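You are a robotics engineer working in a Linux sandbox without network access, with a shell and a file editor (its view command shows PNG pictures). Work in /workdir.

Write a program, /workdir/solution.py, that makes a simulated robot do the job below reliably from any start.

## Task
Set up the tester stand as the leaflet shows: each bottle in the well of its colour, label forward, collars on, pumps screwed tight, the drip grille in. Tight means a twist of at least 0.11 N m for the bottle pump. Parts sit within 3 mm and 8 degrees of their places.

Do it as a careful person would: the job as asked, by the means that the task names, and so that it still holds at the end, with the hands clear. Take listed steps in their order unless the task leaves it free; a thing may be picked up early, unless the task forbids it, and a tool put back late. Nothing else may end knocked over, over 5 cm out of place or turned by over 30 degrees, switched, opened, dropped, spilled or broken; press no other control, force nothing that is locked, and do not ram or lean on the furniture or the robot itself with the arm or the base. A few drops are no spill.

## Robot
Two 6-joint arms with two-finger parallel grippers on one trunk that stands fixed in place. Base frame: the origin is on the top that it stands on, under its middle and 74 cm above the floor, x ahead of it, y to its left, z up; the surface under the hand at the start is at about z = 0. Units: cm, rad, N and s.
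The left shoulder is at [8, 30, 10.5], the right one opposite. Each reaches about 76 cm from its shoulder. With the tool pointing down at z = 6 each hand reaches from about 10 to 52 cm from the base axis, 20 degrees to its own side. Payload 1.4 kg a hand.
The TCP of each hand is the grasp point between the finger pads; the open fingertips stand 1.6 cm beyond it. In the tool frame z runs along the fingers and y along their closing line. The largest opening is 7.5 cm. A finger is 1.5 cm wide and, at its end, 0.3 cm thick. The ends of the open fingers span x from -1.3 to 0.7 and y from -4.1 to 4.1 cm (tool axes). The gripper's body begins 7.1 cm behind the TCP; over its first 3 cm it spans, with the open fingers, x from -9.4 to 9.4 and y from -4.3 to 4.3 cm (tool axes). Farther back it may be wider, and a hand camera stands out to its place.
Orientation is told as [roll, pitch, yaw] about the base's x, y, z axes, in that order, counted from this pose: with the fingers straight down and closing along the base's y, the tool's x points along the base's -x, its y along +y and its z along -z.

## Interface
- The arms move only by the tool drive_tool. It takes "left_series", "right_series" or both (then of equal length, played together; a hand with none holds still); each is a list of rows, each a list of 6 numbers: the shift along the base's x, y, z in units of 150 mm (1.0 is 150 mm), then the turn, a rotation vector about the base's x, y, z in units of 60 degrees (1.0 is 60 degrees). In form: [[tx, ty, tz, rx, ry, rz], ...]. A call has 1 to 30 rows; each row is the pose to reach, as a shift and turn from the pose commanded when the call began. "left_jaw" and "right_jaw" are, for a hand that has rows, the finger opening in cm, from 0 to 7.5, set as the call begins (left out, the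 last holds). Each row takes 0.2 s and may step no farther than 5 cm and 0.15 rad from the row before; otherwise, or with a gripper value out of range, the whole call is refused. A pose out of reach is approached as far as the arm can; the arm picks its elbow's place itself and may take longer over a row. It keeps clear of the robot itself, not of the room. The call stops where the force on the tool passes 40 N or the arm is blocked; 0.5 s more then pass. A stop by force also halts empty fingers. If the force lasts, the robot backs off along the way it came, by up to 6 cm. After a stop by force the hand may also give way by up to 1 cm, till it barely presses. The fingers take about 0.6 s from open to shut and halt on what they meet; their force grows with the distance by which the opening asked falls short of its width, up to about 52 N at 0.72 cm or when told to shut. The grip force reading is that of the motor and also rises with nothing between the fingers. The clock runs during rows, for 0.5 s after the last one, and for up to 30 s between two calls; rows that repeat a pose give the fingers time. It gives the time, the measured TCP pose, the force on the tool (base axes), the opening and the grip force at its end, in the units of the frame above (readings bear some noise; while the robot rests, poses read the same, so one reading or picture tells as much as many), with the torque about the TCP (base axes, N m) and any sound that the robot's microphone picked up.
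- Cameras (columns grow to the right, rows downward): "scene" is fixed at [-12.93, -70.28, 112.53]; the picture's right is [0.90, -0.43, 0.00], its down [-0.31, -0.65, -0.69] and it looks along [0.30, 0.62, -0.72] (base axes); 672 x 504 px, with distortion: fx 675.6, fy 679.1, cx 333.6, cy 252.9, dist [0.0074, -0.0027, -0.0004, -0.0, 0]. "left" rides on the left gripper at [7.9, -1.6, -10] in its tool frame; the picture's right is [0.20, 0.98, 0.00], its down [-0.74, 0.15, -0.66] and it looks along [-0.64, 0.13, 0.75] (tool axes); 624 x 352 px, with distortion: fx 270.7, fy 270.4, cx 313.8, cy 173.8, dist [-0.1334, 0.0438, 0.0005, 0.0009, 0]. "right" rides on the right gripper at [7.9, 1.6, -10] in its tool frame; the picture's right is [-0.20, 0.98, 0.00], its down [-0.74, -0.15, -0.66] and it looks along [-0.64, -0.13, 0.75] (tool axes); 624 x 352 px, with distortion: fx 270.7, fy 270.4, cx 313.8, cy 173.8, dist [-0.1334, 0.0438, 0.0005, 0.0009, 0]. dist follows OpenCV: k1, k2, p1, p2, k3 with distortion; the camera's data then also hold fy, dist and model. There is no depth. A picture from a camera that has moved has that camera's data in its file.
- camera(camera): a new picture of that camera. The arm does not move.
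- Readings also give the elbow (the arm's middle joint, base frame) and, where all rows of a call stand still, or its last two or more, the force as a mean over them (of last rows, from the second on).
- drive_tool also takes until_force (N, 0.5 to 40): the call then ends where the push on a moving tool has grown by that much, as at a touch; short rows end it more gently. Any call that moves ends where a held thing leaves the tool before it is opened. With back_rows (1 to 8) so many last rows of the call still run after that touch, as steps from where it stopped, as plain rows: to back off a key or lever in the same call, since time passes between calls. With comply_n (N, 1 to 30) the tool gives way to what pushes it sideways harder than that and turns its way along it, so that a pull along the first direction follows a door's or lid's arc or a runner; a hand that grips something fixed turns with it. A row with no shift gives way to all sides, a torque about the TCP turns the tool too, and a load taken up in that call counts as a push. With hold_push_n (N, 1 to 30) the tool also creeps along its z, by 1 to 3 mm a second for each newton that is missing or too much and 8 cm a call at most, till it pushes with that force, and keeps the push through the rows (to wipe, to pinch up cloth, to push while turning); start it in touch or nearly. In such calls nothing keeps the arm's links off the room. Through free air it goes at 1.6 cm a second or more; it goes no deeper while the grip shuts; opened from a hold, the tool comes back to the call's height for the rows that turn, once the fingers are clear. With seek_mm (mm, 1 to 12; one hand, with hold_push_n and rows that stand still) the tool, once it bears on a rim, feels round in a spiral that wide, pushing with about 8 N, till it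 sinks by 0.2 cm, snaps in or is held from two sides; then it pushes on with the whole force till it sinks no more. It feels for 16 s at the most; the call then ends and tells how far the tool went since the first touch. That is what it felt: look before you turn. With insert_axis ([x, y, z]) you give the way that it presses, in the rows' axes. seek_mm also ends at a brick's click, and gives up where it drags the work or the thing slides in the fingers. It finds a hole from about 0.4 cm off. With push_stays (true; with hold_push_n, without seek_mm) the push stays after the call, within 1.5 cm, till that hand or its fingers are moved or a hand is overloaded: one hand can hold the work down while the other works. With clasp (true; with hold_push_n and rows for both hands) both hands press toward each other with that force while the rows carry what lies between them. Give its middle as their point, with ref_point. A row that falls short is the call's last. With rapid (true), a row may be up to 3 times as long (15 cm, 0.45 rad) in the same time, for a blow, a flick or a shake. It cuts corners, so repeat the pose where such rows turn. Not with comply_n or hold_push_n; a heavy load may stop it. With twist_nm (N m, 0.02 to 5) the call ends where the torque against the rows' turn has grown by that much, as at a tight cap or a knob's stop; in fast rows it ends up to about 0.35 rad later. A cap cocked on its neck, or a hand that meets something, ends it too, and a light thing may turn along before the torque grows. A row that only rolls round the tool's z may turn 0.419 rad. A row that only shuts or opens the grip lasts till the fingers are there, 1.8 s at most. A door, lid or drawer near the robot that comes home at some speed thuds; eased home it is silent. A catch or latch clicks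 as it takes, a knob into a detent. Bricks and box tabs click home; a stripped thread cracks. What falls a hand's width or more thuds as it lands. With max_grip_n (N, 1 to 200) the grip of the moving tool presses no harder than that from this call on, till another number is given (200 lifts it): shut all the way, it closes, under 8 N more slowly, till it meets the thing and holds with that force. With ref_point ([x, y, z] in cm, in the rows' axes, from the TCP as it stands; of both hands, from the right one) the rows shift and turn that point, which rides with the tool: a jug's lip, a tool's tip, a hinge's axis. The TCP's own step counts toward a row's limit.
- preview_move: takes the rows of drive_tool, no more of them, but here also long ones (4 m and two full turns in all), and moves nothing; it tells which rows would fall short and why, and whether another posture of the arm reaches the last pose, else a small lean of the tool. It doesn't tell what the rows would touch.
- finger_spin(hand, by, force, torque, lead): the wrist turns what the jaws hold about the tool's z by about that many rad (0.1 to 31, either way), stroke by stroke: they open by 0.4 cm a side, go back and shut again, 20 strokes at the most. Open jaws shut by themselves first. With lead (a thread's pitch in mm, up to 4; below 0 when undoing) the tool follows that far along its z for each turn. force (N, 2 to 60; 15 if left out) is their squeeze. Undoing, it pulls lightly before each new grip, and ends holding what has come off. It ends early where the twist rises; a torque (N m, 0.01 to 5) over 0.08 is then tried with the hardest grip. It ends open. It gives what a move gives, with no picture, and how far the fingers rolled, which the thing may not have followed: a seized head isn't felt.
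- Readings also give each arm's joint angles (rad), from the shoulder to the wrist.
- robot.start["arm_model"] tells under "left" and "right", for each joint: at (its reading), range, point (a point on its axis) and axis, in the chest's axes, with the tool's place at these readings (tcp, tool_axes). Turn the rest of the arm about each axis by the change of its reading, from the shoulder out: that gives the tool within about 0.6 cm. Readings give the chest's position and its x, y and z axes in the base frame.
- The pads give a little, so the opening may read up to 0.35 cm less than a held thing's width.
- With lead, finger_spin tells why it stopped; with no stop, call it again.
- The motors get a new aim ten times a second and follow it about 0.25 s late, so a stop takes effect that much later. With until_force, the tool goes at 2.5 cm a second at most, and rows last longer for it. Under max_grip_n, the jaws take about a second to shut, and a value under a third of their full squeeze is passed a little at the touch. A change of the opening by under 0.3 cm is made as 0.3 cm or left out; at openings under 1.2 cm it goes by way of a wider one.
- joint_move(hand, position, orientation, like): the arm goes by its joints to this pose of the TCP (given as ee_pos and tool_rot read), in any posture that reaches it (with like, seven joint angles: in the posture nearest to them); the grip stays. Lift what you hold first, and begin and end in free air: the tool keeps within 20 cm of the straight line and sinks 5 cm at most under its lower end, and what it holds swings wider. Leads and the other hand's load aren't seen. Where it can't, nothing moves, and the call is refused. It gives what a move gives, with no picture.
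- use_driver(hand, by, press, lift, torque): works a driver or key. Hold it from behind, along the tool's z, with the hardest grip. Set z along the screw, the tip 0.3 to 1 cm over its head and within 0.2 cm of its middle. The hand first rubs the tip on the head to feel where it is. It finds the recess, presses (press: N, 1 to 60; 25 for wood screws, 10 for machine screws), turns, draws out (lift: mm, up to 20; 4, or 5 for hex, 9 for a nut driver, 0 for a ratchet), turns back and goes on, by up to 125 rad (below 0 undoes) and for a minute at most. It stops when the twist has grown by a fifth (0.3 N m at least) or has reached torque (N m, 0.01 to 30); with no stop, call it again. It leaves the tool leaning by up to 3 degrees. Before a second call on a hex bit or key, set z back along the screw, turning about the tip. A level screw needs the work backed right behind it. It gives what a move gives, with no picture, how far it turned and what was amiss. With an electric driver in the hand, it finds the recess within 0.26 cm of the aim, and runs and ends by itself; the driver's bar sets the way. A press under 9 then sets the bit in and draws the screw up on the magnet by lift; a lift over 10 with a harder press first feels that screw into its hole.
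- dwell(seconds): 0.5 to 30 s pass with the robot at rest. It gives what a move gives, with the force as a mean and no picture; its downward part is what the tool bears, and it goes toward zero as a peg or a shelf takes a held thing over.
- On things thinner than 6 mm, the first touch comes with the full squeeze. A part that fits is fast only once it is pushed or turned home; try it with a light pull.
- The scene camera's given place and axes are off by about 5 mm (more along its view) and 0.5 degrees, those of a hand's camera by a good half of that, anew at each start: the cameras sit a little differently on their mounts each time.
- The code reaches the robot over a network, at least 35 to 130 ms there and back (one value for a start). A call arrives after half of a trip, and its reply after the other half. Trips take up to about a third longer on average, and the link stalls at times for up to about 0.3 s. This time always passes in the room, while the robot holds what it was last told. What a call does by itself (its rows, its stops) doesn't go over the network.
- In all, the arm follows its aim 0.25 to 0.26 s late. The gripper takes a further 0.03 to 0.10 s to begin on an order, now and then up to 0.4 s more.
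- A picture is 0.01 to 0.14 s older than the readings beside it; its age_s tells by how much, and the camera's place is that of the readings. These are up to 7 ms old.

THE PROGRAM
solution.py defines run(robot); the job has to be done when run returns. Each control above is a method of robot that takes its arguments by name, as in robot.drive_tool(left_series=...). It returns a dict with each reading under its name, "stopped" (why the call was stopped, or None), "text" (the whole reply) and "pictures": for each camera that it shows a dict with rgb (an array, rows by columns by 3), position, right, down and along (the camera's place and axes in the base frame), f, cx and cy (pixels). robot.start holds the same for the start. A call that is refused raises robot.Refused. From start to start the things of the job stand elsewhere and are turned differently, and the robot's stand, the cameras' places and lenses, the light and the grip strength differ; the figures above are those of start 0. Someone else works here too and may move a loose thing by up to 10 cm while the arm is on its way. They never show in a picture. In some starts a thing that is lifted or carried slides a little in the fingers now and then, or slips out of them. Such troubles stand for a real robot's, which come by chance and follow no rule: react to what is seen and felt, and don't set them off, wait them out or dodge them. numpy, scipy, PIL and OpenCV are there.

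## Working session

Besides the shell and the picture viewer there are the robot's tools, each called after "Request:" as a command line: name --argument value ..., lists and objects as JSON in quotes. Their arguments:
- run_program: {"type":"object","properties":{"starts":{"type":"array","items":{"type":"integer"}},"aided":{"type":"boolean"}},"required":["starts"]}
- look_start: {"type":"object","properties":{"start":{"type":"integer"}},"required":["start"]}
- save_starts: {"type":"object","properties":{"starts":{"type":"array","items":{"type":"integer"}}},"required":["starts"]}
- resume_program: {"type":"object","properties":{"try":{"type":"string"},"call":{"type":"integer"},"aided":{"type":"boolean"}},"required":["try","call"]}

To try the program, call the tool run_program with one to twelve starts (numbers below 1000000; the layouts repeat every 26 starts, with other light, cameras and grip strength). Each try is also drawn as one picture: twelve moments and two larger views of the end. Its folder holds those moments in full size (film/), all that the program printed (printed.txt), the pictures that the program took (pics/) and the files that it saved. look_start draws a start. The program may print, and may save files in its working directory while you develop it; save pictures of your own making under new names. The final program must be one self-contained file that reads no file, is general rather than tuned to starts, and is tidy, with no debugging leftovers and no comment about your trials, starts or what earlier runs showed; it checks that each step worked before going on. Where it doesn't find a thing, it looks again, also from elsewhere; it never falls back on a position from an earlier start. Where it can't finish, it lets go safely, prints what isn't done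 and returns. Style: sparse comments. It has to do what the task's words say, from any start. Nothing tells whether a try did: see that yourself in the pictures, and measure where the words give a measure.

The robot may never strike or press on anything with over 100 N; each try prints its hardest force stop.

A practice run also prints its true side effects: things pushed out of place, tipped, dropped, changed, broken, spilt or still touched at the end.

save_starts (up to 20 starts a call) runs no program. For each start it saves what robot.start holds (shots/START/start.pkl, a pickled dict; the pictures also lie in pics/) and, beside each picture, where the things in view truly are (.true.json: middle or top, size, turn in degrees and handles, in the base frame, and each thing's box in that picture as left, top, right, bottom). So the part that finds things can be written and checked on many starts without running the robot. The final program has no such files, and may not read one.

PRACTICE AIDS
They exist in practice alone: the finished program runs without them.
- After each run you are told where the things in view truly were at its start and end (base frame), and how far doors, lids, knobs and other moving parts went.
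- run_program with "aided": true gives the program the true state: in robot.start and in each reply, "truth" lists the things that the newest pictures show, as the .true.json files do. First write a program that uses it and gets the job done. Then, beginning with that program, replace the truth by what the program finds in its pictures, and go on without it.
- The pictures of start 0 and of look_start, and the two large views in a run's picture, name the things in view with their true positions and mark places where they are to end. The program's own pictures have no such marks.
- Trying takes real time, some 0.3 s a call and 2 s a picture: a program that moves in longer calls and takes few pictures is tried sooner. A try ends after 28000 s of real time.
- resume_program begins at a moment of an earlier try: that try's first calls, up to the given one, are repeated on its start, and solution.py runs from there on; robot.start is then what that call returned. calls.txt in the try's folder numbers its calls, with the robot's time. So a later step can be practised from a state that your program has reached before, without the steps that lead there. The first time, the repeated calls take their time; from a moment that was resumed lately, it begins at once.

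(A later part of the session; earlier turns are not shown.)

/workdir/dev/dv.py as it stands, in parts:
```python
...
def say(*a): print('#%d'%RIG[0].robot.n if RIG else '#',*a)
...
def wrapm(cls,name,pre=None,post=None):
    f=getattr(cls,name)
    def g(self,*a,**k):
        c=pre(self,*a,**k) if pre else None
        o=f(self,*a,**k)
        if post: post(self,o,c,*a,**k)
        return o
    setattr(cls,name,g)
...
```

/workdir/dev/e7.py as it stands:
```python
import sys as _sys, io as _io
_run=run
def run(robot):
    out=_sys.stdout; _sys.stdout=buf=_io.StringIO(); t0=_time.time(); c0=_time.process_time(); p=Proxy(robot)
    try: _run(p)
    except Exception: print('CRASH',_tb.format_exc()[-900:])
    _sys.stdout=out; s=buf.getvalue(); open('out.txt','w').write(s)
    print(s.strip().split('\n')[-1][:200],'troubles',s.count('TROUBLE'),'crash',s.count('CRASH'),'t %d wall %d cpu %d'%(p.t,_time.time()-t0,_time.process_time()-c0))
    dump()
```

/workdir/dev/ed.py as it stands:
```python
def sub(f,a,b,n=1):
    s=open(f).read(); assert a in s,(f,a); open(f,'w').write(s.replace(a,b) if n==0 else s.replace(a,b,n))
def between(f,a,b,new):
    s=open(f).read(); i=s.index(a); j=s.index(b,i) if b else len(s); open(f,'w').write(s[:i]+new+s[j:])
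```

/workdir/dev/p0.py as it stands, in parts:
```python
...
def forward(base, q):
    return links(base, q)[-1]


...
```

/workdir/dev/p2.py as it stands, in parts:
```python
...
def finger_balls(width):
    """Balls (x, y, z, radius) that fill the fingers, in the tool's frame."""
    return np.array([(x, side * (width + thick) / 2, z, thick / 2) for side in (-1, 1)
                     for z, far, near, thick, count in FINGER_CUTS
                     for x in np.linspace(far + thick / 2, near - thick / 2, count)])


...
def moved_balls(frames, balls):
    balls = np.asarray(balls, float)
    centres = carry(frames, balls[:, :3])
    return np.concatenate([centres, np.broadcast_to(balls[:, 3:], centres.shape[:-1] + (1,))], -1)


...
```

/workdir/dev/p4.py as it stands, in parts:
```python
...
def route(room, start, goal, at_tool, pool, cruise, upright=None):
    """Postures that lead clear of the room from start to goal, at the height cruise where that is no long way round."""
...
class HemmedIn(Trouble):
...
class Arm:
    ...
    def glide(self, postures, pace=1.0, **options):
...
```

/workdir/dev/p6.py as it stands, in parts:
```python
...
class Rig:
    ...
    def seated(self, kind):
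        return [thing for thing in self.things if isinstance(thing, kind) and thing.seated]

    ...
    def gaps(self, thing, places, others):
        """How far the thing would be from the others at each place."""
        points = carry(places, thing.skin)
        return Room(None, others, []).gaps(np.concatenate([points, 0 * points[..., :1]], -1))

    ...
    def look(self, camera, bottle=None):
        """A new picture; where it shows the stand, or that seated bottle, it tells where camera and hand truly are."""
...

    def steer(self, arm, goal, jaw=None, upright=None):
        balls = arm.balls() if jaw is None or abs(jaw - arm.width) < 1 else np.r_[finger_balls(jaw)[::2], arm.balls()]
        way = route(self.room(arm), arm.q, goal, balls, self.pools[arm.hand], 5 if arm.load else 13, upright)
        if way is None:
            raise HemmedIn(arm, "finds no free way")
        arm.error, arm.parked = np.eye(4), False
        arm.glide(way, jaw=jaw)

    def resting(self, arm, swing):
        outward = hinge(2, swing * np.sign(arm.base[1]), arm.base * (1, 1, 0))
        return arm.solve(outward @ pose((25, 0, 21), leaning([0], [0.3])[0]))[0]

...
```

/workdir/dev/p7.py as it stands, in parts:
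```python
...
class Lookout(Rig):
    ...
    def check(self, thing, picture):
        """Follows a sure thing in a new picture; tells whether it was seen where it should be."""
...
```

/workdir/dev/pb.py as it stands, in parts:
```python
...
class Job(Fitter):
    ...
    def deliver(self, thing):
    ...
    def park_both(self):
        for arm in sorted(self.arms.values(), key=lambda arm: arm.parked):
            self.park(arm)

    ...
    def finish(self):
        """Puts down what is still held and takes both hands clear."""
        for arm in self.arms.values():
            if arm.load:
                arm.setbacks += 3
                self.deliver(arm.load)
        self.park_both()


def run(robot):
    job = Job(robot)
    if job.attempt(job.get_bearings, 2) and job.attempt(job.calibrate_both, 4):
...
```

```bash
cd /workdir/dev; cat p8.py; cat tb.py; cat mk.sh; cat smoke.py | head -80
```

```text
# ---------------------------------------------------------------- planning moves

# grip is the tool's pose in the thing's frame, target the thing's pose in the stand's frame
Move = namedtuple("Move", "cost thing arm grip opening width target final")
LIFT, HOP, RAKE = 3.5 * EZ, 3.0, 12.0
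# things are put down only well within the table's edges: this part of it, in the stand's frame
WORKPLACE = np.array([(-48, -31), (46, 24)])


def outward(arm, thing):
    return math.atan2(*(thing.centre - arm.base)[1::-1])


def stations(thing, tools, rise):
    """The tool at the thing, backed off it, and lifting it."""
    return np.array([tools, tools @ pose((0, 0, -thing.BACK)), shifted(tools, rise)])


def reach(arm, thing, tools, rise):
    """The postures at the stations, and what it costs to be so near the joints' ends and so far off the readings."""
    q, margin = arm.solve(stations(thing, tools, rise))
    margin = np.where(np.abs(q - q[0]).max((0, -1)) < 1.0, margin.min(0), -1)
    cost = 0.12 / np.maximum(margin, 0.01) + 0.3 * np.maximum(np.abs(q[0, ..., 4]) - 0.9, 0)
    within = margin > 0.05
    misread = norm((tools[within] - forward(BASES[arm.hand], q[0][within] - arm.zeros))[:, :3, 3])
    cost[within] += 12 * np.maximum(misread - 3.5, 0)
    return q, np.where(within, cost, np.inf)


def tightness(room, q, opening, leeway):
    """What it costs to have so little room at the stations, and something between the camera and the fingers."""
    arm = room.arm
    balls, gap = gripper_balls(arm.hand, opening), np.full(q.shape[1], FAR)
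    for postures in (q[0], q[1], (q[0] + q[1]) / 2, q[2], (q[0] + q[2]) / 2):
        free = gap > 0.1
        gap[free] = np.minimum(gap[free], room.clearance(postures[free], balls, 0.75) + leeway[free])
    sight = np.linspace(balls[-1] * (1, 1, 1, 0.5), (0, 0, 4.5, 0), 8)[1:-2]
    blind = room.gaps(moved_balls(forward(arm.base, q[1]), sight)) < 0
    guard = Room(None, [], TRUNK).gaps(moved_balls(forward(BASES[arm.hand], q - arm.zeros), balls)).min(0)
    return np.where(gap > 0.1, 0.8 / np.clip(gap, 0.1, 1.5) - 0.53 + 3 * blind + 5 * np.maximum(2.5 - guard, 0), np.inf)


def chain_costs(costs, stops, taking, lying, holding):
    """The least costs, from given ones on, of having a thing lie at each place and of having it in each hold."""
    for _ in range(3):
        holding = np.minimum(holding, (lying[:, None] + costs).min(0) + taking)
        lying = np.minimum(lying, (holding + costs).min(1) + stops)
    return lying, holding


class Planner(Lookout):
    """Chooses arms and grips, and spots on the table where a thing is put down to be taken anew."""

    def holder(self, thing):
        return next((arm for arm in self.arms.values() if arm.load is thing), None)

    def spots(self, thing, count):
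        """Free places on the bare table, and what each costs for being near other things."""
        cells = self.cells[self.random.integers(len(self.cells), size=6 * count)]
        cells = cells + self.random.uniform(-1.7, 1.7, cells.shape)
        holder = self.holder(thing)
        rests = np.r_[thing.rests(), [thing.laid_down()]] if holder and holder.setbacks > 5 else thing.rests()
        rests = self.random.choice(rests, len(cells))
        places = hinge(2, self.random.uniform(-PI, PI, len(cells)), cells * (1, 1, 0)) @ rests
        points = carry(places, thing.skin[::1 + len(thing.skin) // 16])
        local = carry(inv(self.stand.pose), points)[..., :2]
        reaches = np.min([norm(points[..., :2] - base[:2]).mean(1) for base in BASES.values()], 0)
        clear = Room(None, [], TRUNK).gaps(np.insert(points, 3, 5.0, -1)) > 0
        keep = np.flatnonzero(self.is_bare(points).all(1) & clear & (reaches < 54)
                              & ((local > WORKPLACE[0]) & (local < WORKPLACE[1])).all((1, 2)))[:3 * count]
        gaps = self.gaps(thing, places[keep], self.standing(thing))
        costs = 0.8 * (FAR - gaps) + 0.15 * np.maximum(reaches[keep] - 42, 0)
        for other in self.loose(thing):
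            costs += 4 * other.hindered * (norm(places[keep, :3, 3] - other.centre) < 19)
        if holder and holder.setbacks > 2:
            costs += 0.2 * norm(places[keep, :2, 3] - holder.tool[:2, 3])
        return places[keep][gaps > 1.2][:count], costs[gaps > 1.2][:count]

    def evolve(self, low, high, rate):
        """Tries many sets of numbers within bounds and varies the best; gives those in order, with their ratings."""
        tries = self.random.uniform(low, high, (40000, len(low)))
        for blur in (0.05, 0.04, 0.03, 0.02, 0.015, 0.01, 0):
            worth = rate(tries)
            order = np.argsort(-worth)[:30]
            best, worth = tries[order], worth[order]
            tries = np.repeat(best, 20, 0)
            tries = np.clip(tries + self.random.normal(0, blur, tries.shape) * (high - low), low, high)
        return best, worth

    def odd_grips(self, thing, arm, shaft):
        """A few grips round a shaft, from whatever side leaves the hand most room."""
        room, itself = self.room(arm, thing, alone=True), Room(None, [thing], [])
        balls = gripper_balls(arm.hand, shaft.opening)
        room.ground, rise = self.level(thing), self.way_out(thing)

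        def own_gaps(tries):
            tools, squared = (thing.pose @ round_shaft(shaft, *(tries * (1, 1, 1, askew)).T) for askew in (1, 0))
            sweeps = [moved_balls(tools @ pose(-back * EZ), balls) for back in (0, 1.5, 3)]
            shut = moved_balls(squared, finger_balls(shaft.width + 0.5))
            return np.min([itself.gaps(sweep) for sweep in sweeps + [shut]], 0)

        def rate(tries):
            q, costs = reach(arm, thing, thing.pose @ round_shaft(shaft, *tries.T), rise)
            keep, worth = np.flatnonzero(np.isfinite(costs))[:1000], np.full(len(tries), -np.inf)
            worth[keep] = np.min([room.clearance(postures, balls, 0.75) for postures in q[:, keep]], 0).clip(max=1)
            clash = np.minimum(own_gaps(tries[keep]) - 0.2, 0)
            worth[keep] += 4 * clash - 0.6 * np.abs(tries[keep, 3]) - 0.05 * costs[keep]
            return worth

        best, worth = self.evolve(*np.array([(0, -4, -3.3, -0.55), (shaft.length, 4, 3.3, 0.55)]), rate)
        best = best[np.isfinite(worth) & (own_gaps(best) > 0.08)][:3]
        return Grips(round_shaft(shaft, *best.T),
                     *(np.full(len(best), value) for value in (shaft.width, shaft.opening, 7.0)))

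    def rake_for(self, thing, arm):
        """The tool's pose with the shut fingers' tips just over a thing's far edge, and the shift that draws it nearer."""
        room, balls, others = self.room(arm, thing, alone=True), gripper_balls(arm.hand, 0), self.standing(thing)
        away, outline = outward(arm, thing), corners(thing.solids()[0]) - thing.centre

        def strokes(turn, lean, roll, way):
            axes, back = leaning(away + turn, lean) @ rot(np.outer(roll, EZ)), rot(np.outer(away + way, EZ)) @ EX
            past = np.quantile(back @ outline.T, 0.75, axis=1, keepdims=True) + 0.8
            return pose(thing.top + past * back - axes @ (0, 0, 1.5), axes), -RAKE * back

        def rate(tries):
            tools, shifts = strokes(*tries.T)
            path = [shifted(tools, share * shifts - 0.5 * EZ) for share in (0, 0.25, 0.5, 0.75, 1)]
            q, margin = arm.solve(np.array(path + [shifted(tools, 0.25 * shifts + LIFT), shifted(tools, -1.3 * EZ)]))
            keep, worth = np.flatnonzero(margin.min(0) > 0.05)[:1000], np.full(len(tries), -np.inf)
            hand = np.min([room.clearance(postures, balls, 0.75) for postures in q[:-1, keep]], 0)
            load = np.min([self.gaps(thing, shifted(thing.pose, share * shifts[keep]), others)
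                           for share in (0.3, 0.5, 0.7, 1)], 0)
            leeway = np.minimum(3 * margin.min(0)[keep], 0.3)
            worth[keep] = np.interp(hand, (-9, 0.2, 1), (-18, 0.4, 0.8)) + np.minimum(load, 0.7) + leeway
            return worth - 1.5 * tries[:, 1] - 0.6 * tries[:, 3] ** 2

        best, worth = self.evolve(*np.array([(-1.2, 0.6, -2, -1.2), (1.2, 1.3, 2, 1.2)]), rate)
        if worth[0] < -2.8 - 2 * thing.daring:
            raise Trouble(f"the {thing} is out of reach")
        return [each[0] for each in strokes(*best[:1].T)]

    def catches(self, thing, grips):
        """Whether each grip would catch another thing between the fingers as well."""
        room, gaps = Room(None, self.loose(thing), []), np.zeros(len(grips.width))
        for width in set(grips.width):
            own = grips.width == width
            gaps[own] = room.gaps(moved_balls(thing.pose @ grips.tool[own], finger_balls(max(width - 1, 0))))
        return gaps < -0.05 - thing.daring

    def first_move(self, thing, grips, seats, spots, spot_costs, aside):
        """The first move of the cheapest chain to a seat; room for the hand is checked only where a good chain needs it."""
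        holder, arms = self.holder(thing), list(self.arms.values())
        if holder:
            grips = joined(with_openings(inv(holder.grip)[None], holder.width, np.zeros(1)), grips)
        places, count = np.r_[[thing.pose], seats, spots], len(grips.cost)
        sizes = 1, len(seats), len(spots)
        rises = np.repeat([self.way_out(thing), thing.hover * EZ, LIFT], sizes, 0)[:, None]
        tools = shifted(places, np.outer(np.repeat([0, 0.3, 0], sizes), EZ))[:, None] @ grips.tool
        q, costs = zip(*(reach(arm, thing, tools, rises) for arm in arms))
        q, costs = np.concatenate(q, 2), np.concatenate(costs, 1)
        costs[1:1 + len(seats)] += np.tile(thing.seat_costs(grips.tool), 2)
        repeats = np.zeros((2, count))
        for arm, tool in thing.tried:
            repeats[arms.index(arm)] += np.exp(-norm(displacement(tool, tools[0]) / np.repeat([3, 0.4], 3)) ** 2)
        costs[0] += np.where((repeats < 2.3) & ~self.catches(thing, grips), 4 * repeats, np.inf).ravel()
        rooms = [self.room(arm, thing, alone=True) for arm in arms]
        taking = np.tile(HOP + grips.cost, 2)
        stops = np.r_[np.inf, np.full(len(seats), np.inf), spot_costs]
        start, held = np.repeat([np.inf if holder else 0, np.inf, np.inf], sizes), np.full(2 * count, np.inf)
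        if holder:
            held[arms.index(holder) * count + np.arange(2)] = grips.cost[:2]
        ends = np.repeat([np.inf, 0, 20 if aside else np.inf], sizes)
        known = np.isinf(costs)
        for _ in range(60):
            before, into = chain_costs(costs, stops, taking, start, held)
            after, onward = chain_costs(costs, stops, taking, ends, np.full(2 * count, np.inf))
            after[1:1 + len(seats)] = np.inf if aside else 0
            first = held if holder else costs[0] + taking
            totals = first + costs + after[:, None]
            i, j = np.unravel_index(totals.argmin(), totals.shape)
            if np.isinf(totals[i, j]):
                return None
            through = costs + np.minimum(before[:, None] + onward, into + after[:, None])
            through[0, j] = through[i, j] = 0
            through[known] = np.inf
            if through.min() > totals[i, j] + 1e-6 or (known[[0, i], j].all() and i <= len(seats)):
                break
            cheapest = np.argsort(through, axis=None)[:min(150, np.isfinite(through).sum())]
            rows, holds = np.unravel_index(cheapest, costs.shape)
            known[rows, holds] = True
            for side, opening in set(zip(holds // count, grips.opening[holds % count])):
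                own = (holds // count == side) & (grips.opening[holds % count] == opening)
                for level, daring, part in ((self.level(thing), thing.daring, own & (rows == 0)),
                                            (0.0, 0.0, own & (rows > 0))):
                    rooms[side].ground = level
                    costs[rows[part], holds[part]] += tightness(rooms[side], q[:, rows[part], holds[part]], opening,
                                                                daring + 0.35 * np.isfinite(held[holds[part]]))
        else:
            return None
        grip = [column[j % count] for column in (grips.tool, grips.opening, grips.width)]
        return Move(totals[i, j], thing, arms[j // count], *grip, inv(self.stand.pose) @ places[i], i <= len(seats))

    def level(self, thing):
        """The table's height as the pictures of a thing on it give it."""
        return min(carry(thing.pose, thing.skin)[:, 2].min(), 0.0)

    def way_out(self, thing):
        """The shift that brings the thing free: upward, or sideways from under the rack."""
        if isinstance(thing, Pump) and thing.tilt < 0.5 and thing.pose[2, 3] > 6:
            return thing.hover * EZ
        inward = min(((base - thing.centre) * (1, 1, 0) for base in BASES.values()), key=norm)
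        lift = LIFT + unit(inward) * np.clip(0.2 * (norm(inward) - 60), 0, 1.2)
        if self.gaps(thing, shifted(thing.pose, lift)[None], self.fixtures)[0] > -0.7:
            return lift
        shifts = np.concatenate([circle(radius, 0.5, 24) for radius in range(2, 12)])
        places = shifted(thing.pose, shifts)
        gaps = (np.minimum(self.gaps(thing, places, self.fixtures), 0.7)
                + np.minimum(self.gaps(thing, places, self.standing(thing)), 0))
        return shifts[np.argmax(gaps - 0.1 * norm(shifts))]

    def brushed(self, move, margin):
        """The loose things that the arm comes so near to at the ends of a move."""
        thing, arm = move.thing, move.arm
        tools = np.r_[stations(thing, thing.pose @ move.grip, self.way_out(thing)),
                      [self.stand.pose @ move.target @ move.grip]]
        balls = arm_balls(arm.base, arm.solve(tools[:3 + move.final])[0], gripper_balls(arm.hand, move.opening))
        return [other for other in self.loose(thing) if Room(None, [other], []).gaps(balls).min() < margin]

    def plan(self, thing, seats, aside=False):
        """A move that brings the thing to one of the seats or nearer to it; aside, only to a spot where it can wait."""
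        others = self.loose(thing)
        if not aside:
            seats = seats[self.gaps(thing, seats, others) > 0.25]
        if not len(seats):
            return None
        grips, holder = thing.grips(), self.holder(thing)
        move = None if aside else self.first_move(thing, grips, seats, seats[:0], [], aside)
        for last in (False, True):
            if last and not move and not holder and thing.failures and thing.SHAFTS and not thing.remote:
                grips = joined(grips, *(self.odd_grips(thing, arm, shaft) for arm in self.arms.values()
                                        for shaft in thing.SHAFTS))
                aside = True
            if move is None or (move.final and move.cost > (6 if holder else 6 + HOP)):
                move = self.first_move(thing, grips, seats, *self.spots(thing, 110000 // len(grips.cost)), aside) or move
        if move and not holder:
            covered = self.gaps(thing, shifted(thing.pose, np.outer([1.0, 2.0, 3.0], EZ)), others).min() < -0.1
            move = move._replace(cost=move.cost + 6 * covered + 2 * thing.failures)
        return move
import sys,re,glob,itertools
for run in sys.argv[1:]:
  for f in sorted(glob.glob('/workdir/runs/%s/out.txt'%run)):
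    T=[(l.split()[0],re.sub(r'^the ','',l.split('TROUBLE')[1].strip())[:60]) for l in open(f) if 'TROUBLE' in l]
    print(f.split('/')[-2],'; '.join('%s%s %s'%(g[0][0],'-'+g[-1][0][1:]+'x%d'%len(g) if len(g)>1 else '',k) for k,g in ((k,list(g)) for k,g in itertools.groupby(T,key=lambda t:t[1]))))
#!/bin/sh
cd /workdir/dev; cat p[0-9a-c].py > ../solution.py; for f in "$@"; do echo >> ../solution.py; echo >> ../solution.py; cat $f >> ../solution.py; done; python -m py_compile ../solution.py; rm -rf ../__pycache__
from lib import *
import sys,traceback
class Ref(Exception): pass
class R:
    Refused=Ref
    def __init__(s,st): s.start=st; s.n=0
    def drive_tool(s,**k):
        s.n+=1
        if s.n>int(sys.argv[2]): raise SystemExit('enough')
        return dict(s.start,stopped=None)
    def camera(s,camera): return dict(s.start,stopped=None)
st=pickle.load(open(f'../shots/{sys.argv[1]}/start.pkl','rb'))
j=Job(R(st)); j.get_bearings(); print(j.stand.pose[:3,3],yaw_of(j.stand.pose)/DEG,j.fixtures[0].pose[:3,3],[(str(t),t.sure) for t in j.things])
j.calibrate_both()
```

```bash
cd /workdir/dev; cat > /tmp/e.py <<'E'
from ed import *
between('p6.py','    def steer(self','    def resting(self','''    def way_to(self, arm, goal, balls, upright=None):
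        way = route(self.room(arm), arm.q, goal, balls, self.pools[arm.hand], 5 if arm.load else 13, upright)
        if way is None:
            raise HemmedIn(arm, "finds no free way")
        arm.error, arm.parked = np.eye(4), False
        return way

    def clear_fingers(self, arm, goal, jaw):
        """Goes as far toward the goal as it takes for the fingers to open or shut without touching anything."""
        room, swept = self.room(arm), np.concatenate([finger_balls(width) for width in np.linspace(arm.width, jaw, 5)[1:]])
        if room.gaps(moved_balls(arm.tool, swept)) < 0.8:
            way = self.way_to(arm, goal, arm.balls())
            path = np.concatenate([np.linspace(a, b, 16) for a, b in zip([arm.q, *way], way)])
            k = np.r_[room.gaps(moved_balls(forward(arm.base, path[:-1]), swept)) > 2, True].argmax()
            arm.glide([*way[:k // 16], path[k]])

    def steer(self, arm, goal, jaw=None, upright=None):
        balls = arm.balls()
        if jaw is not None and abs(jaw - arm.width) > 1:
            self.clear_fingers(arm, goal, jaw)
            balls = np.r_[finger_balls(jaw)[::2], balls]
        arm.glide(self.way_to(arm, goal, balls, upright), jaw=jaw)

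''')
sub('pb.py','''        """Puts down what is still held and takes both hands clear."""''','''        """Puts down what is still held, takes both hands clear and has a last look at the bottles."""''')
sub('pb.py','''                self.deliver(arm.load)
        self.park_both()
''','''                self.deliver(arm.load)
        self.park_both()
        picture = self.look("scene")
        for bottle in self.seated(Bottle):
            self.check(bottle, picture)
''')
E
cat ed.py; PYTHONPATH=.:$PYTHONPATH python /tmp/e.py; sed -n 190,230p p6.py; awk 'length>124' p?.py
```

```text
def sub(f,a,b,n=1):
    s=open(f).read(); assert a in s,(f,a); open(f,'w').write(s.replace(a,b) if n==0 else s.replace(a,b,n))
def between(f,a,b,new):
    s=open(f).read(); i=s.index(a); j=s.index(b,i) if b else len(s); open(f,'w').write(s[:i]+new+s[j:])
        return seen

    def go(self, arm, goal, jaw=None, upright=None):
        """Takes the arm to a posture, clear of everything, with the other arm out of the way."""
        self.park(self.other(arm))
        self.steer(arm, goal, jaw, upright)

    def way_to(self, arm, goal, balls, upright=None):
        way = route(self.room(arm), arm.q, goal, balls, self.pools[arm.hand], 5 if arm.load else 13, upright)
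        if way is None:
            raise HemmedIn(arm, "finds no free way")
        arm.error, arm.parked = np.eye(4), False
        return way

    def clear_fingers(self, arm, goal, jaw):
        """Goes as far toward the goal as it takes for the fingers to open or shut without touching anything."""
        room, swept = self.room(arm), np.concatenate([finger_balls(width) for width in np.linspace(arm.width, jaw, 5)[1:]])
        if room.gaps(moved_balls(arm.tool, swept)) < 0.8:
            way = self.way_to(arm, goal, arm.balls())
            path = np.concatenate([np.linspace(a, b, 16) for a, b in zip([arm.q, *way], way)])
            k = np.r_[room.gaps(moved_balls(forward(arm.base, path[:-1]), swept)) > 2, True].argmax()
            arm.glide([*way[:k // 16], path[k]])

    def steer(self, arm, goal, jaw=None, upright=None):
        balls = arm.balls()
        if jaw is not None and abs(jaw - arm.width) > 1:
            self.clear_fingers(arm, goal, jaw)
            balls = np.r_[finger_balls(jaw)[::2], balls]
        arm.glide(self.way_to(arm, goal, balls, upright), jaw=jaw)

    def resting(self, arm, swing):
        outward = hinge(2, swing * np.sign(arm.base[1]), arm.base * (1, 1, 0))
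        return arm.solve(outward @ pose((25, 0, 21), leaning([0], [0.3])[0]))[0]

    def park(self, arm):
        if not arm.parked:
            postures = np.array([self.resting(arm, swing) for swing in (0.8, 1.2, 0.4, 1.6)])
            self.steer(arm, postures[self.room(arm).clearance(postures, arm.balls()).round(1).argmax()])
            arm.parked = True
```

```bash
cd /workdir/dev; cat >> dv.py <<'E'
wrapm(Lookout,'refit',None,lambda s,o,c,t,p,*a:t.seated and say('  LAST',t,o and 'q %.2f share %.2f'%(o.quality,o.share)))
wrapm(Rig,'clear_fingers',lambda s,a,g,j:s.robot.n,lambda s,o,c,a,g,j:s.robot.n>c and say('  cleared',a.hand,j))
E
timeout 500 python smoke.py 39 22; ./mk.sh dv.py e7.py
```

```text
[ 43.607 -16.566   0.   ] -46.932988172651186 [63.964  5.624  0.406] [('blue bottle', np.False_), ('pink bottle', np.False_), ('collar', np.False_), ('collar', np.False_), ('collar', np.False_), ('pump', False), ('grille', np.False_)]
enough
```

Request:
run_program --starts '[25,3015,3003,3000,3001,3002,3004,3005,3006,3007,3008,3009]' --aided true

```text
start 25: the program ran to its end; ended at 1279 s after 759 calls; force stops 0; side effects: none; picture: runs/042_start25/film.png
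truly, at the start (base frame, cm): blue tester bottle middle [38.1, 55.3, 5.7], turned -176.0 degrees; tester collar middle [21.1, 26.1, 0.5], turned 59.0 degrees; orange tester bottle middle [54.9, 50.4, 5.7], turned 167.0 degrees; tester collar middle [47.3, 36.2, 0.5], turned 162.0 degrees; green tester bottle middle [37.2, 62.3, 5.7], turned 148.0 degrees; tester collar middle [18.5, -5.0, 0.5], turned -103.0 degrees; pink tester bottle middle [48.1, 18.1, 5.7], turned 157.0 degrees; tester collar middle [20.8, 16.6, 0.5], turned -60.0 degrees; drip grille middle [11.6, 54.5, 0.7], turned 66.0 degrees; bottle pump middle [38.7, -1.4, 2.2], turned 31.0 degrees; bottle pump middle [21.9, 14.7, 1.5], turned 18.0 degrees; bottle pump middle [24.3, 7.8, 1.5], turned 38.0 degrees; bottle pump middle [27.1, -22.6, 1.5], turned -147.0 degrees; leaflet middle [63.9, 17.8, 13.3], turned -93.0 degrees
truly, at the end (base frame, cm): blue tester bottle middle [36.5, 35.3, 6.5], turned -92.0 degrees; tester collar middle [36.4, 10.7, 10.3], turned 56.0 degrees; orange tester bottle middle [36.5, 27.1, 6.5], turned -92.0 degrees; tester collar middle [36.5, 35.3, 10.3], turned 128.0 degrees; green tester bottle middle [36.5, 18.9, 6.5], turned -92.0 degrees; tester collar middle [36.5, 27.1, 10.3], turned -16.0 degrees; pink tester bottle middle [36.5, 10.7, 6.5], turned -92.0 degrees; tester collar middle [36.5, 18.9, 10.3], turned 102.0 degrees; drip grille middle [30.2, 22.9, 3.3], turned -90.0 degrees; bottle pump middle [37.1, 27.5, 9.3], turned 127.0 degrees; bottle pump middle [36.4, 19.6, 9.3], turned -173.0 degrees; bottle pump middle [36.7, 36.0, 9.3], turned 167.0 degrees; bottle pump middle [36.8, 11.4, 9.3], turned 159.0 degrees; detangler middle [17.5, -70.5,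 4.0], turned -80.0 degrees; gift tray middle [31.5, -75.0, 1.8], turned -90.0 degrees; bath foam middle [9.5, -75.5, 4.0], turned -85.0 degrees
The tester stand is set up. troubles 4 crash 0 t 1278 wall 1518 cpu 194

start 3015: the program ran to its end; ended at 1239 s after 798 calls; force stops 0; side effects: none; picture: runs/042_start3015/film.png
truly, at the start (base frame, cm): blue tester bottle middle [38.1, 55.3, 5.7], turned -176.0 degrees; orange tester bottle middle [54.9, 50.4, 5.7], turned 167.0 degrees; tester collar middle [47.3, 36.2, 0.5], turned 162.0 degrees; green tester bottle middle [37.2, 62.3, 5.7], turned 148.0 degrees; tester collar middle [18.5, -5.0, 0.5], turned -103.0 degrees; pink tester bottle middle [48.1, 18.1, 5.7], turned 157.0 degrees; tester collar middle [20.8, 16.6, 0.5], turned -60.0 degrees; drip grille middle [11.6, 54.5, 0.7], turned 66.0 degrees; bottle pump middle [38.7, -1.4, 2.2], turned 31.0 degrees; bottle pump middle [21.9, 14.7, 1.5], turned 18.0 degrees; bottle pump middle [24.3, 7.8, 1.5], turned 38.0 degrees; bottle pump middle [27.1, -22.6, 1.5], turned -147.0 degrees; leaflet middle [63.9, 17.8, 13.3], turned -93.0 degrees
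truly, at the end (base frame, cm): blue tester bottle middle [36.5, 35.3, 6.5], turned -92.0 degrees; tester collar middle [36.5, 10.7, 10.3], turned -56.0 degrees; orange tester bottle middle [36.5, 27.1, 6.5], turned -92.0 degrees; tester collar middle [36.6, 35.3, 10.3], turned 114.0 degrees; green tester bottle middle [36.5, 18.9, 6.5], turned -92.0 degrees; tester collar middle [36.5, 27.2, 10.3], turned -108.0 degrees; pink tester bottle middle [36.6, 10.7, 6.5], turned -90.0 degrees; tester collar middle [36.5, 19.0, 10.3], turned 119.0 degrees; drip grille middle [30.3, 23.0, 3.3], turned 90.0 degrees; bottle pump middle [35.8, 27.1, 9.3], turned -86.0 degrees; bottle pump middle [36.6, 11.4, 9.3], turned 173.0 degrees; bottle pump middle [37.0, 35.8, 9.3], turned 131.0 degrees; bottle pump middle [35.8, 18.8, 9.3], turned -83.0 degrees; detangler middle [17.5, -70.5, 4.0], turned -80.0 degrees; gift tray middle [31.5, -75.0, 1.8], turned -90.0 degrees; bath foam middle [9.5, -75.5, 4.0], turned -85.0 degrees
The tester stand is set up. troubles 3 crash 0 t 1239 wall 1422 cpu 161

start 3003: the program ran to its end; ended at 1390 s after 819 calls; force stops 0; side effects: none; picture: runs/042_start3003/film.png
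truly, at the start (base frame, cm): blue tester bottle middle [15.1, 18.5, 5.7], turned -103.0 degrees; tester collar middle [12.4, 8.6, 0.5], turned 168.0 degrees; orange tester bottle middle [27.2, -5.0, 5.7], turned 94.0 degrees; tester collar middle [41.2, 7.1, 0.5], turned -138.0 degrees; green tester bottle middle [20.9, -0.3, 5.7], turned 174.0 degrees; tester collar middle [46.4, -5.1, 0.5], turned -24.0 degrees; pink tester bottle middle [34.8, 17.0, 5.7], turned -167.0 degrees; tester collar middle [32.4, -34.7, 0.5], turned 123.0 degrees; drip grille middle [15.3, -23.6, 0.7], turned 133.0 degrees; bottle pump middle [37.7, -39.4, 1.5], turned 65.0 degrees; bottle pump middle [54.4, 1.1, 2.2], turned -139.0 degrees; bottle pump middle [46.9, -30.7, 1.5], turned 25.0 degrees; sealed cotton pads carton middle [29.0, 46.0, 4.5], turned -44.0 degrees; leaflet middle [64.0, 5.3, 13.3], turned -49.0 degrees
truly, at the end (base frame, cm): blue tester bottle middle [36.2, -5.8, 6.5], turned -47.0 degrees; tester collar middle [36.2, -5.7, 10.3], turned 78.0 degrees; orange tester bottle middle [42.0, -11.6, 6.5], turned -47.0 degrees; tester collar middle [42.0, -11.6, 10.3], turned -140.0 degrees; green tester bottle middle [47.8, -17.4, 6.5], turned -47.0 degrees; tester collar middle [53.5, -23.3, 10.3], turned -10.0 degrees; pink tester bottle middle [53.6, -23.3, 6.5], turned -45.0 degrees; tester collar middle [47.8, -17.5, 10.3], turned 167.0 degrees; drip grille middle [40.5, -18.9, 3.3], turned -45.0 degrees; bottle pump middle [36.5, -5.1, 9.3], turned 159.0 degrees; bottle pump middle [47.7, -16.7, 9.3], turned -171.0 degrees; bottle pump middle [41.7, -10.9, 9.3], turned -158.0 degrees; bottle pump middle [53.6, -22.6, 9.3], turned -177.0 degrees; sealed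 cotton pads carton middle [29.0, 46.0, 4.5], turned -44.0 degrees
The tester stand is set up. troubles 1 crash 0 t 1390 wall 1547 cpu 164

start 3000: the program ran to its end; ended at 1314 s after 772 calls; force stops 0; side effects: none; picture: runs/042_start3000/film.png
truly, at the start (base frame, cm): blue tester bottle middle [50.1, 31.3, 5.7], turned -146.0 degrees; tester collar middle [30.4, 47.3, 0.5], turned -12.0 degrees; orange tester bottle middle [50.9, 52.4, 5.7], turned 79.0 degrees; tester collar middle [13.7, 10.7, 0.5], turned 0.0 degrees; green tester bottle middle [30.2, 34.5, 5.7], turned -65.0 degrees; tester collar middle [43.6, -5.9, 0.5], turned -47.0 degrees; pink tester bottle middle [43.0, 0.9, 5.7], turned 81.0 degrees; tester collar middle [41.1, -12.3, 0.5], turned -89.0 degrees; drip grille middle [17.6, 39.2, 0.7], turned 79.0 degrees; bottle pump middle [15.8, -20.4, 1.5], turned -10.0 degrees; bottle pump middle [36.2, -21.5, 1.5], turned -14.0 degrees; bottle pump middle [22.1, -7.6, 1.5], turned 14.0 degrees; bottle pump middle [31.3, -12.5, 1.5], turned 73.0 degrees; leaflet middle [59.1, -5.5, 13.3], turned -94.0 degrees; sealed cotton pads carton middle [63.0, 62.0, 4.5], turned -89.0 degrees
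truly, at the end (base frame, cm): blue tester bottle middle [31.5, 20.3, 6.5], turned -92.0 degrees; tester collar middle [31.5, 12.2, 10.3], turned -44.0 degrees; orange tester bottle middle [31.5, 12.1, 6.5], turned -92.0 degrees; tester collar middle [31.5, 4.0, 10.3], turned -77.0 degrees; green tester bottle middle [31.5, 3.9, 6.5], turned -92.0 degrees; tester collar middle [31.6, 20.3, 10.3], turned -50.0 degrees; pink tester bottle middle [31.5, -4.3, 6.5], turned -91.0 degrees; tester collar middle [31.5, -4.3, 10.3], turned -17.0 degrees; drip grille middle [25.2, 8.0, 3.3], turned -90.0 degrees; bottle pump middle [32.0, 12.7, 9.3], turned 140.0 degrees; bottle pump middle [31.5, 21.0, 9.3], turned -176.0 degrees; bottle pump middle [32.1, -3.9, 9.3], turned 128.0 degrees; bottle pump middle [31.6, 4.6, 9.3], turned 173.0 degrees; detangler middle [12.5, -85.5, 4.0], turned -80.0 degrees; sealed cotton pads carton middle [63.0, 62.0, 4.5], turned -89.0 degrees
The tester stand is set up. troubles 6 crash 0 t 1313 wall 1503 cpu 209

start 3001: the program ran to its end; ended at 1349 s after 852 calls; force stops 0; side effects: none; picture: runs/042_start3001/film.png
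truly, at the start (base frame, cm): blue tester bottle middle [43.8, 2.5, 5.7], turned 125.0 degrees; tester collar middle [-2.2, -18.8, 0.5], turned -2.0 degrees; orange tester bottle middle [43.5, 29.5, 5.7], turned -80.0 degrees; tester collar middle [37.4, 6.1, 0.5], turned 79.0 degrees; green tester bottle middle [50.7, 34.4, 5.7], turned 2.0 degrees; tester collar middle [20.4, -27.2, 0.5], turned -145.0 degrees; pink tester bottle middle [34.9, 18.7, 5.7], turned 80.0 degrees; tester collar middle [43.5, -7.2, 0.5], turned 141.0 degrees; drip grille middle [21.8, 34.6, 0.7], turned 94.0 degrees; bottle pump middle [31.3, -25.3, 1.5], turned 94.0 degrees; bottle pump middle [44.1, -8.6, 4.0], turned -169.0 degrees; bottle pump middle [14.4, -8.1, 1.5], turned 46.0 degrees; bottle pump middle [42.6, -27.6, 1.5], turned -44.0 degrees; sealed cotton pads carton middle [63.0, 47.0, 4.5], turned -89.0 degrees; leaflet middle [59.6, -6.1, 13.3], turned -88.0 degrees
truly, at the end (base frame, cm): blue tester bottle middle [31.5, 5.3, 6.5], turned -92.0 degrees; tester collar middle [31.5, -11.2, 10.3], turned 23.0 degrees; orange tester bottle middle [31.5, -2.9, 6.5], turned -92.0 degrees; tester collar middle [31.5, 5.3, 10.3], turned 122.0 degrees; green tester bottle middle [31.5, -11.1, 6.5], turned -92.0 degrees; tester collar middle [31.4, -2.8, 10.3], turned 16.0 degrees; pink tester bottle middle [31.5, -19.3, 6.5], turned -92.0 degrees; tester collar middle [31.5, -19.3, 10.3], turned 69.0 degrees; drip grille middle [25.2, -7.0, 3.3], turned -90.0 degrees; bottle pump middle [32.1, -10.7, 9.3], turned 124.0 degrees; bottle pump middle [31.6, -2.2, 9.3], turned 172.0 degrees; bottle pump middle [31.6, 6.0, 9.3], turned 174.0 degrees; bottle pump middle [32.1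, -18.9, 9.3], turned 128.0 degrees; sealed cotton pads carton middle [63.0, 47.0, 4.5], turned -89.0 degrees
The tester stand is set up. troubles 5 crash 0 t 1349 wall 1472 cpu 134

start 3002: the program ran to its end; ended at 1272 s after 833 calls; force stops 0; side effects: none; picture: runs/042_start3002/film.png
truly, at the start (base frame, cm): blue tester bottle middle [26.3, 9.1, 5.7], turned 9.0 degrees; tester collar middle [46.7, -5.6, 0.5], turned -132.0 degrees; orange tester bottle middle [34.1, 16.1, 5.7], turned -2.0 degrees; tester collar middle [15.5, 8.5, 0.5], turned 62.0 degrees; green tester bottle middle [43.9, 13.7, 5.7], turned -153.0 degrees; tester collar middle [12.8, -52.6, 0.5], turned -56.0 degrees; pink tester bottle middle [14.5, 0.1, 5.7], turned 177.0 degrees; tester collar middle [12.8, -23.3, 0.5], turned 149.0 degrees; drip grille middle [28.8, 36.7, 0.7], turned 64.0 degrees; bottle pump middle [46.9, -28.5, 1.5], turned 163.0 degrees; bottle pump middle [37.5, -32.5, 1.9], turned 101.0 degrees; bottle pump middle [23.0, -27.1, 1.5], turned 153.0 degrees; bottle pump middle [44.6, -36.3, 1.6], turned -138.0 degrees; leaflet middle [65.9, -22.5, 13.3], turned -89.0 degrees; sealed cotton pads carton middle [68.0, 42.0, 4.5], turned -89.0 degrees
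truly, at the end (base frame, cm): blue tester bottle middle [36.5, 0.3, 6.5], turned -92.0 degrees; tester collar middle [36.6, -24.3, 10.3], turned 150.0 degrees; orange tester bottle middle [36.5, -7.9, 6.5], turned -92.0 degrees; tester collar middle [36.5, 0.3, 10.3], turned 16.0 degrees; green tester bottle middle [36.5, -16.1, 6.5], turned -92.0 degrees; tester collar middle [36.5, -7.9, 10.3], turned 45.0 degrees; pink tester bottle middle [36.5, -24.3, 6.5], turned -92.0 degrees; tester collar middle [36.5, -16.1, 10.3], turned 28.0 degrees; drip grille middle [30.2, -12.1, 3.3], turned -90.0 degrees; bottle pump middle [36.8, -7.2, 9.3], turned 152.0 degrees; bottle pump middle [37.0, -15.6, 9.3], turned 141.0 degrees; bottle pump middle [37.0, 0.8, 9.3], turned 139.0 degrees; bottle pump middle [37.0, -23.7, 9.3], turned 141.0 degrees
The tester stand is set up. troubles 9 crash 0 t 1271 wall 1447 cpu 134

start 3004: the program ran to its end; ended at 1230 s after 775 calls; force stops 0; side effects: none; picture: runs/042_start3004/film.png
truly, at the start (base frame, cm): blue tester bottle middle [51.3, 20.4, 5.7], turned -118.0 degrees; tester collar middle [5.0, -8.5, 0.5], turned -143.0 degrees; orange tester bottle middle [47.9, -4.7, 5.7], turned 147.0 degrees; tester collar middle [41.0, 8.6, 0.5], turned -11.0 degrees; green tester bottle middle [47.5, -17.2, 5.7], turned 94.0 degrees; tester collar middle [21.5, -6.1, 0.5], turned -19.0 degrees; pink tester bottle middle [27.1, 14.2, 5.7], turned 23.0 degrees; drip grille middle [26.0, 23.1, 0.7], turned -2.0 degrees; bottle pump middle [18.6, -21.1, 1.5], turned 129.0 degrees; bottle pump middle [26.2, -25.9, 1.5], turned -28.0 degrees; bottle pump middle [48.0, -38.5, 1.5], turned -82.0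 degrees; bottle pump middle [16.3, -45.1, 1.5], turned 87.0 degrees; leaflet middle [62.8, -14.7, 13.3], turned -92.0 degrees; sealed cotton pads carton middle [68.0, 37.0, 4.5], turned -89.0 degrees
truly, at the end (base frame, cm): blue tester bottle middle [36.5, -4.7, 6.5], turned -92.0 degrees; tester collar middle [36.5, -12.9, 10.3], turned 153.0 degrees; orange tester bottle middle [36.5, -12.9, 6.5], turned -92.0 degrees; tester collar middle [36.5, -4.7, 10.3], turned -27.0 degrees; green tester bottle middle [36.5, -21.1, 6.5], turned -92.0 degrees; tester collar middle [36.5, -29.3, 10.3], turned 10.0 degrees; pink tester bottle middle [36.5, -29.3, 6.5], turned -92.0 degrees; tester collar middle [36.6, -21.0, 10.3], turned -128.0 degrees; drip grille middle [30.2, -17.0, 3.3], turned -90.0 degrees; bottle pump middle [36.8, -4.1, 9.3], turned 157.0 degrees; bottle pump middle [36.4, -28.6, 9.3], turned -173.0 degrees; bottle pump middle [37.0, -12.3, 9.3], turned 139.0 degrees; bottle pump middle [37.1, -20.7, 9.3], turned 125.0 degrees
The tester stand is set up. troubles 5 crash 0 t 1230 wall 1379 cpu 123

start 3005: the program ran to its end; ended at 1129 s after 684 calls; force stops 0; side effects: none; picture: runs/042_start3005/film.png
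truly, at the start (base frame, cm): blue tester bottle middle [55.1, 0.2, 5.7], turned -8.0 degrees; tester collar middle [28.3, 3.0, 0.5], turned 94.0 degrees; orange tester bottle middle [36.2, 8.6, 5.7], turned -50.0 degrees; tester collar middle [45.6, -36.6, 0.5], turned -95.0 degrees; green tester bottle middle [44.7, 21.1, 5.7], turned 137.0 degrees; tester collar middle [47.2, -16.7, 0.5], turned -84.0 degrees; pink tester bottle middle [13.0, 4.5, 5.7], turned -72.0 degrees; tester collar middle [10.2, -3.3, 0.5], turned 156.0 degrees; drip grille middle [20.5, 12.9, 0.7], turned -84.0 degrees; bottle pump middle [20.4, -44.8, 1.5], turned -11.0 degrees; bottle pump middle [17.3, -27.4, 1.5], turned -28.0 degrees; bottle pump middle [13.1, -40.4, 1.5], turned 5.0 degrees; bottle pump middle [46.1, -23.8, 1.5], turned -32.0 degrees; leaflet middle [62.6, -26.8, 13.3], turned -86.0 degrees; sealed cotton pads carton middle [68.0, 37.0, 4.5], turned -89.0 degrees
truly, at the end (base frame, cm): blue tester bottle middle [36.5, -4.7, 6.5], turned -92.0 degrees; tester collar middle [36.6, -29.3, 10.3], turned 16.0 degrees; orange tester bottle middle [36.5, -12.9, 6.5], turned -92.0 degrees; tester collar middle [36.6, -12.9, 10.3], turned -97.0 degrees; green tester bottle middle [36.5, -21.1, 6.5], turned -92.0 degrees; tester collar middle [36.5, -4.7, 10.3], turned -152.0 degrees; pink tester bottle middle [36.5, -29.3, 6.5], turned -92.0 degrees; tester collar middle [36.5, -21.0, 10.3], turned 81.0 degrees; drip grille middle [30.2, -16.9, 3.3], turned -90.0 degrees; bottle pump middle [37.0, -12.3, 9.3], turned 141.0 degrees; bottle pump middle [36.3, -28.6, 9.3], turned -167.0 degrees; bottle pump middle [36.8, -4.0, 9.3], turned 157.0 degrees; bottle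 pump middle [36.1, -20.5, 9.3], turned -151.0 degrees
Not done: 1 bottle(s) not in place troubles 2 crash 0 t 1128 wall 1248 cpu 93

start 3006: the program ran to its end; ended at 1356 s after 843 calls; force stops 0; side effects: none; picture: runs/042_start3006/film.png
truly, at the start (base frame, cm): blue tester bottle middle [79.2, 40.0, 5.7], turned 15.0 degrees; tester collar middle [22.4, 30.5, 0.5], turned -27.0 degrees; orange tester bottle middle [79.0, 13.6, 5.7], turned -177.0 degrees; tester collar middle [31.8, 28.5, 0.5], turned 99.0 degrees; green tester bottle middle [70.9, 23.3, 5.7], turned 112.0 degrees; tester collar middle [57.2, 8.5, 0.5], turned -157.0 degrees; pink tester bottle middle [62.5, 32.7, 5.7], turned -3.0 degrees; tester collar middle [46.1, 6.1, 0.5], turned -154.0 degrees; drip grille middle [46.7, 52.6, 0.7], turned 43.0 degrees; bottle pump middle [31.4, 27.1, 1.5], turned 59.0 degrees; bottle pump middle [55.4, 8.3, 1.9], turned -46.0 degrees; bottle pump middle [5.2, 11.3, 1.5], turned 92.0 degrees; bottle pump middle [29.0, -1.6, 1.5], turned 9.0 degrees; leaflet middle [53.0, -16.0, 13.3], turned -138.0 degrees
truly, at the end (base frame, cm): blue tester bottle middle [50.8, 20.4, 6.5], turned -137.0 degrees; tester collar middle [33.3, 2.9, 10.3], turned -135.0 degrees; orange tester bottle middle [45.0, 14.6, 6.5], turned -137.0 degrees; tester collar middle [39.2, 8.7, 10.3], turned -129.0 degrees; green tester bottle middle [39.2, 8.8, 6.5], turned -137.0 degrees; tester collar middle [50.8, 20.4, 10.3], turned -146.0 degrees; pink tester bottle middle [33.4, 3.0, 6.5], turned -137.0 degrees; tester collar middle [45.0, 14.6, 10.3], turned -142.0 degrees; drip grille middle [37.6, 16.1, 3.3], turned 45.0 degrees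; bottle pump middle [33.9, 3.5, 9.3], turned 140.0 degrees; bottle pump middle [44.4, 14.2, 9.3], turned -57.0 degrees; bottle pump middle [51.5, 20.5, 9.3], turned 104.0 degrees; bottle pump middle [39.8, 9.0, 9.3], turned 109.0 degrees; gift tray middle [-30.8, -54.1, 1.8], turned -135.0 degrees
The tester stand is set up. troubles 6 crash 0 t 1356 wall 1495 cpu 133

start 3007: the program ran to its end; ended at 1185 s after 831 calls; force stops 1, the hardest at 40 N; side effects: none; picture: runs/042_start3007/film.png
truly, at the start (base frame, cm): blue tester bottle middle [47.5, 3.2, 5.7], turned 152.0 degrees; tester collar middle [43.6, -26.8, 0.5], turned -59.0 degrees; orange tester bottle middle [36.9, -2.3, 5.7], turned -136.0 degrees; tester collar middle [46.1, -35.2, 0.5], turned 109.0 degrees; green tester bottle middle [31.3, 10.3, 5.7], turned 39.0 degrees; tester collar middle [46.5, -41.2, 0.5], turned 18.0 degrees; pink tester bottle middle [12.5, -13.7, 5.7], turned 4.0 degrees; tester collar middle [6.9, -62.6, 0.5], turned 143.0 degrees; drip grille middle [21.0, 4.9, 0.7], turned -87.0 degrees; bottle pump middle [20.6, -37.0, 1.5], turned 142.0 degrees; bottle pump middle [23.5, -46.3, 1.5], turned 162.0 degrees; bottle pump middle [39.9, -51.2, 1.5], turned -133.0 degrees; bottle pump middle [20.9, -62.4, 1.5], turned -43.0 degrees; leaflet middle [62.8, -25.8, 13.3], turned -90.0 degrees; sealed cotton pads carton middle [68.0, 27.0, 4.5], turned -89.0 degrees; sealed tint gloves carton middle [68.0, 55.0, 4.5], turned -82.0 degrees
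truly, at the end (base frame, cm): blue tester bottle middle [36.5, -14.7, 6.5], turned -92.0 degrees; tester collar middle [36.5, -22.8, 10.3], turned -107.0 degrees; orange tester bottle middle [36.5, -22.9, 6.5], turned -91.0 degrees; tester collar middle [36.5, -31.1, 10.3], turned 165.0 degrees; green tester bottle middle [36.5, -31.1, 6.5], turned -92.0 degrees; tester collar middle [36.5, -39.2, 10.3], turned 28.0 degrees; pink tester bottle middle [36.5, -39.3, 6.5], turned -91.0 degrees; tester collar middle [36.5, -14.7, 10.3], turned 35.0 degrees; drip grille middle [30.3, -27.0, 3.3], turned -90.0 degrees; bottle pump middle [36.9, -14.1, 9.3], turned 144.0 degrees; bottle pump middle [36.8, -22.2, 9.3], turned 155.0 degrees; bottle pump middle [37.2, -30.9, 9.3], turned 106.0 degrees; bottle pump middle [36.6, -38.6, 9.3], turned 171.0 degrees
The tester stand is set up. troubles 1 crash 0 t 1184 wall 1372 cpu 114

start 3008: the program ran to its end; ended at 1068 s after 694 calls; force stops 0; side effects: none; picture: runs/042_start3008/film.png
truly, at the start (base frame, cm): blue tester bottle middle [49.0, 32.6, 5.7], turned -17.0 degrees; tester collar middle [19.8, 27.5, 0.5], turned -150.0 degrees; orange tester bottle middle [46.8, 62.6, 5.7], turned 145.0 degrees; tester collar middle [21.8, 42.5, 0.5], turned 40.0 degrees; green tester bottle middle [47.2, 44.9, 5.7], turned 48.0 degrees; tester collar middle [39.1, 1.1, 0.5], turned 53.0 degrees; pink tester bottle middle [32.2, 63.8, 5.7], turned 115.0 degrees; tester collar middle [50.8, -3.9, 0.5], turned -154.0 degrees; drip grille middle [16.2, 58.4, 0.7], turned 140.0 degrees; bottle pump middle [22.3, 14.2, 1.5], turned 153.0 degrees; bottle pump middle [50.0, 14.2, 1.6],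 turned -4.0 degrees; bottle pump middle [19.5, -21.1, 1.5], turned 173.0 degrees; bottle pump middle [47.5, -3.5, 1.5], turned -8.0 degrees
truly, at the end (base frame, cm): blue tester bottle middle [36.5, 35.3, 6.5], turned -92.0 degrees; tester collar middle [36.5, 35.3, 10.3], turned 178.0 degrees; orange tester bottle middle [36.5, 27.1, 6.5], turned -92.0 degrees; tester collar middle [36.5, 10.7, 10.3], turned -20.0 degrees; green tester bottle middle [36.5, 18.9, 6.5], turned -92.0 degrees; tester collar middle [36.5, 27.1, 10.3], turned 171.0 degrees; pink tester bottle middle [36.5, 10.7, 6.5], turned -92.0 degrees; tester collar middle [36.5, 18.9, 10.3], turned -53.0 degrees; drip grille middle [30.2, 23.0, 3.3], turned -90.0 degrees; bottle pump middle [37.0, 35.8, 9.3], turned 139.0 degrees; bottle pump middle [36.6, 18.2, 9.3], turned 4.0 degrees; bottle pump middle [36.4, 27.8, 9.3], turned -168.0 degrees; bottle pump middle [36.3, 11.4, 9.3], turned -165.0 degrees; detangler middle [17.5, -70.5, 4.0], turned -80.0 degrees; gift tray middle [31.5, -75.0, 1.8], turned -90.0 degrees; bath foam middle [9.5, -75.5, 4.0], turned -85.0 degrees
The tester stand is set up. troubles 0 crash 0 t 1068 wall 1201 cpu 90

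start 3009: the program ran to its end; ended at 1152 s after 699 calls; force stops 0; side effects: none; picture: runs/042_start3009/film.png
truly, at the start (base frame, cm): blue tester bottle middle [60.7, 24.9, 5.7], turned -84.0 degrees; tester collar middle [45.2, 17.6, 0.5], turned 62.0 degrees; orange tester bottle middle [14.2, 21.0, 5.7], turned -169.0 degrees; tester collar middle [46.6, 0.3, 0.5], turned 73.0 degrees; green tester bottle middle [31.5, 19.6, 5.7], turned -44.0 degrees; tester collar middle [42.0, -28.8, 0.5], turned -134.0 degrees; pink tester bottle middle [46.0, 25.0, 5.7], turned 141.0 degrees; tester collar middle [18.5, -41.6, 0.5], turned -145.0 degrees; drip grille middle [21.7, 20.4, 0.7], turned 86.0 degrees; bottle pump middle [23.7, -11.2, 1.5], turned -169.0 degrees; bottle pump middle [19.9, -18.6, 1.5], turned 135.0 degrees; bottle pump middle [16.2, -36.5, 1.5], turned 72.0 degrees; bottle pump middle [46.4, -30.5, 1.5], turned 1.0 degrees; leaflet middle [64.5, -7.0, 13.3], turned -88.0 degrees; sealed cotton pads carton middle [68.0, 47.0, 4.5], turned -89.0 degrees
truly, at the end (base frame, cm): blue tester bottle middle [36.5, 5.3, 6.5], turned -92.0 degrees; orange tester bottle middle [36.5, -2.9, 6.5], turned -92.0 degrees; tester collar middle [36.5, -2.9, 10.3], turned 72.0 degrees; green tester bottle middle [36.5, -11.1, 6.5], turned -92.0 degrees; tester collar middle [36.5, -19.3, 10.3], turned -145.0 degrees; pink tester bottle middle [36.5, -19.3, 6.5], turned -92.0 degrees; tester collar middle [36.6, -11.1, 10.3], turned 16.0 degrees; drip grille middle [30.2, -7.1, 3.3], turned 90.0 degrees; bottle pump middle [36.1, -10.5, 9.3], turned -147.0 degrees; bottle pump middle [36.6, -2.2, 9.3], turned 170.0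 degrees; bottle pump middle [37.1, -18.9, 9.3], turned 127.0 degrees
The tester stand is set up. troubles 1 crash 0 t 1152 wall 1294 cpu 106
```

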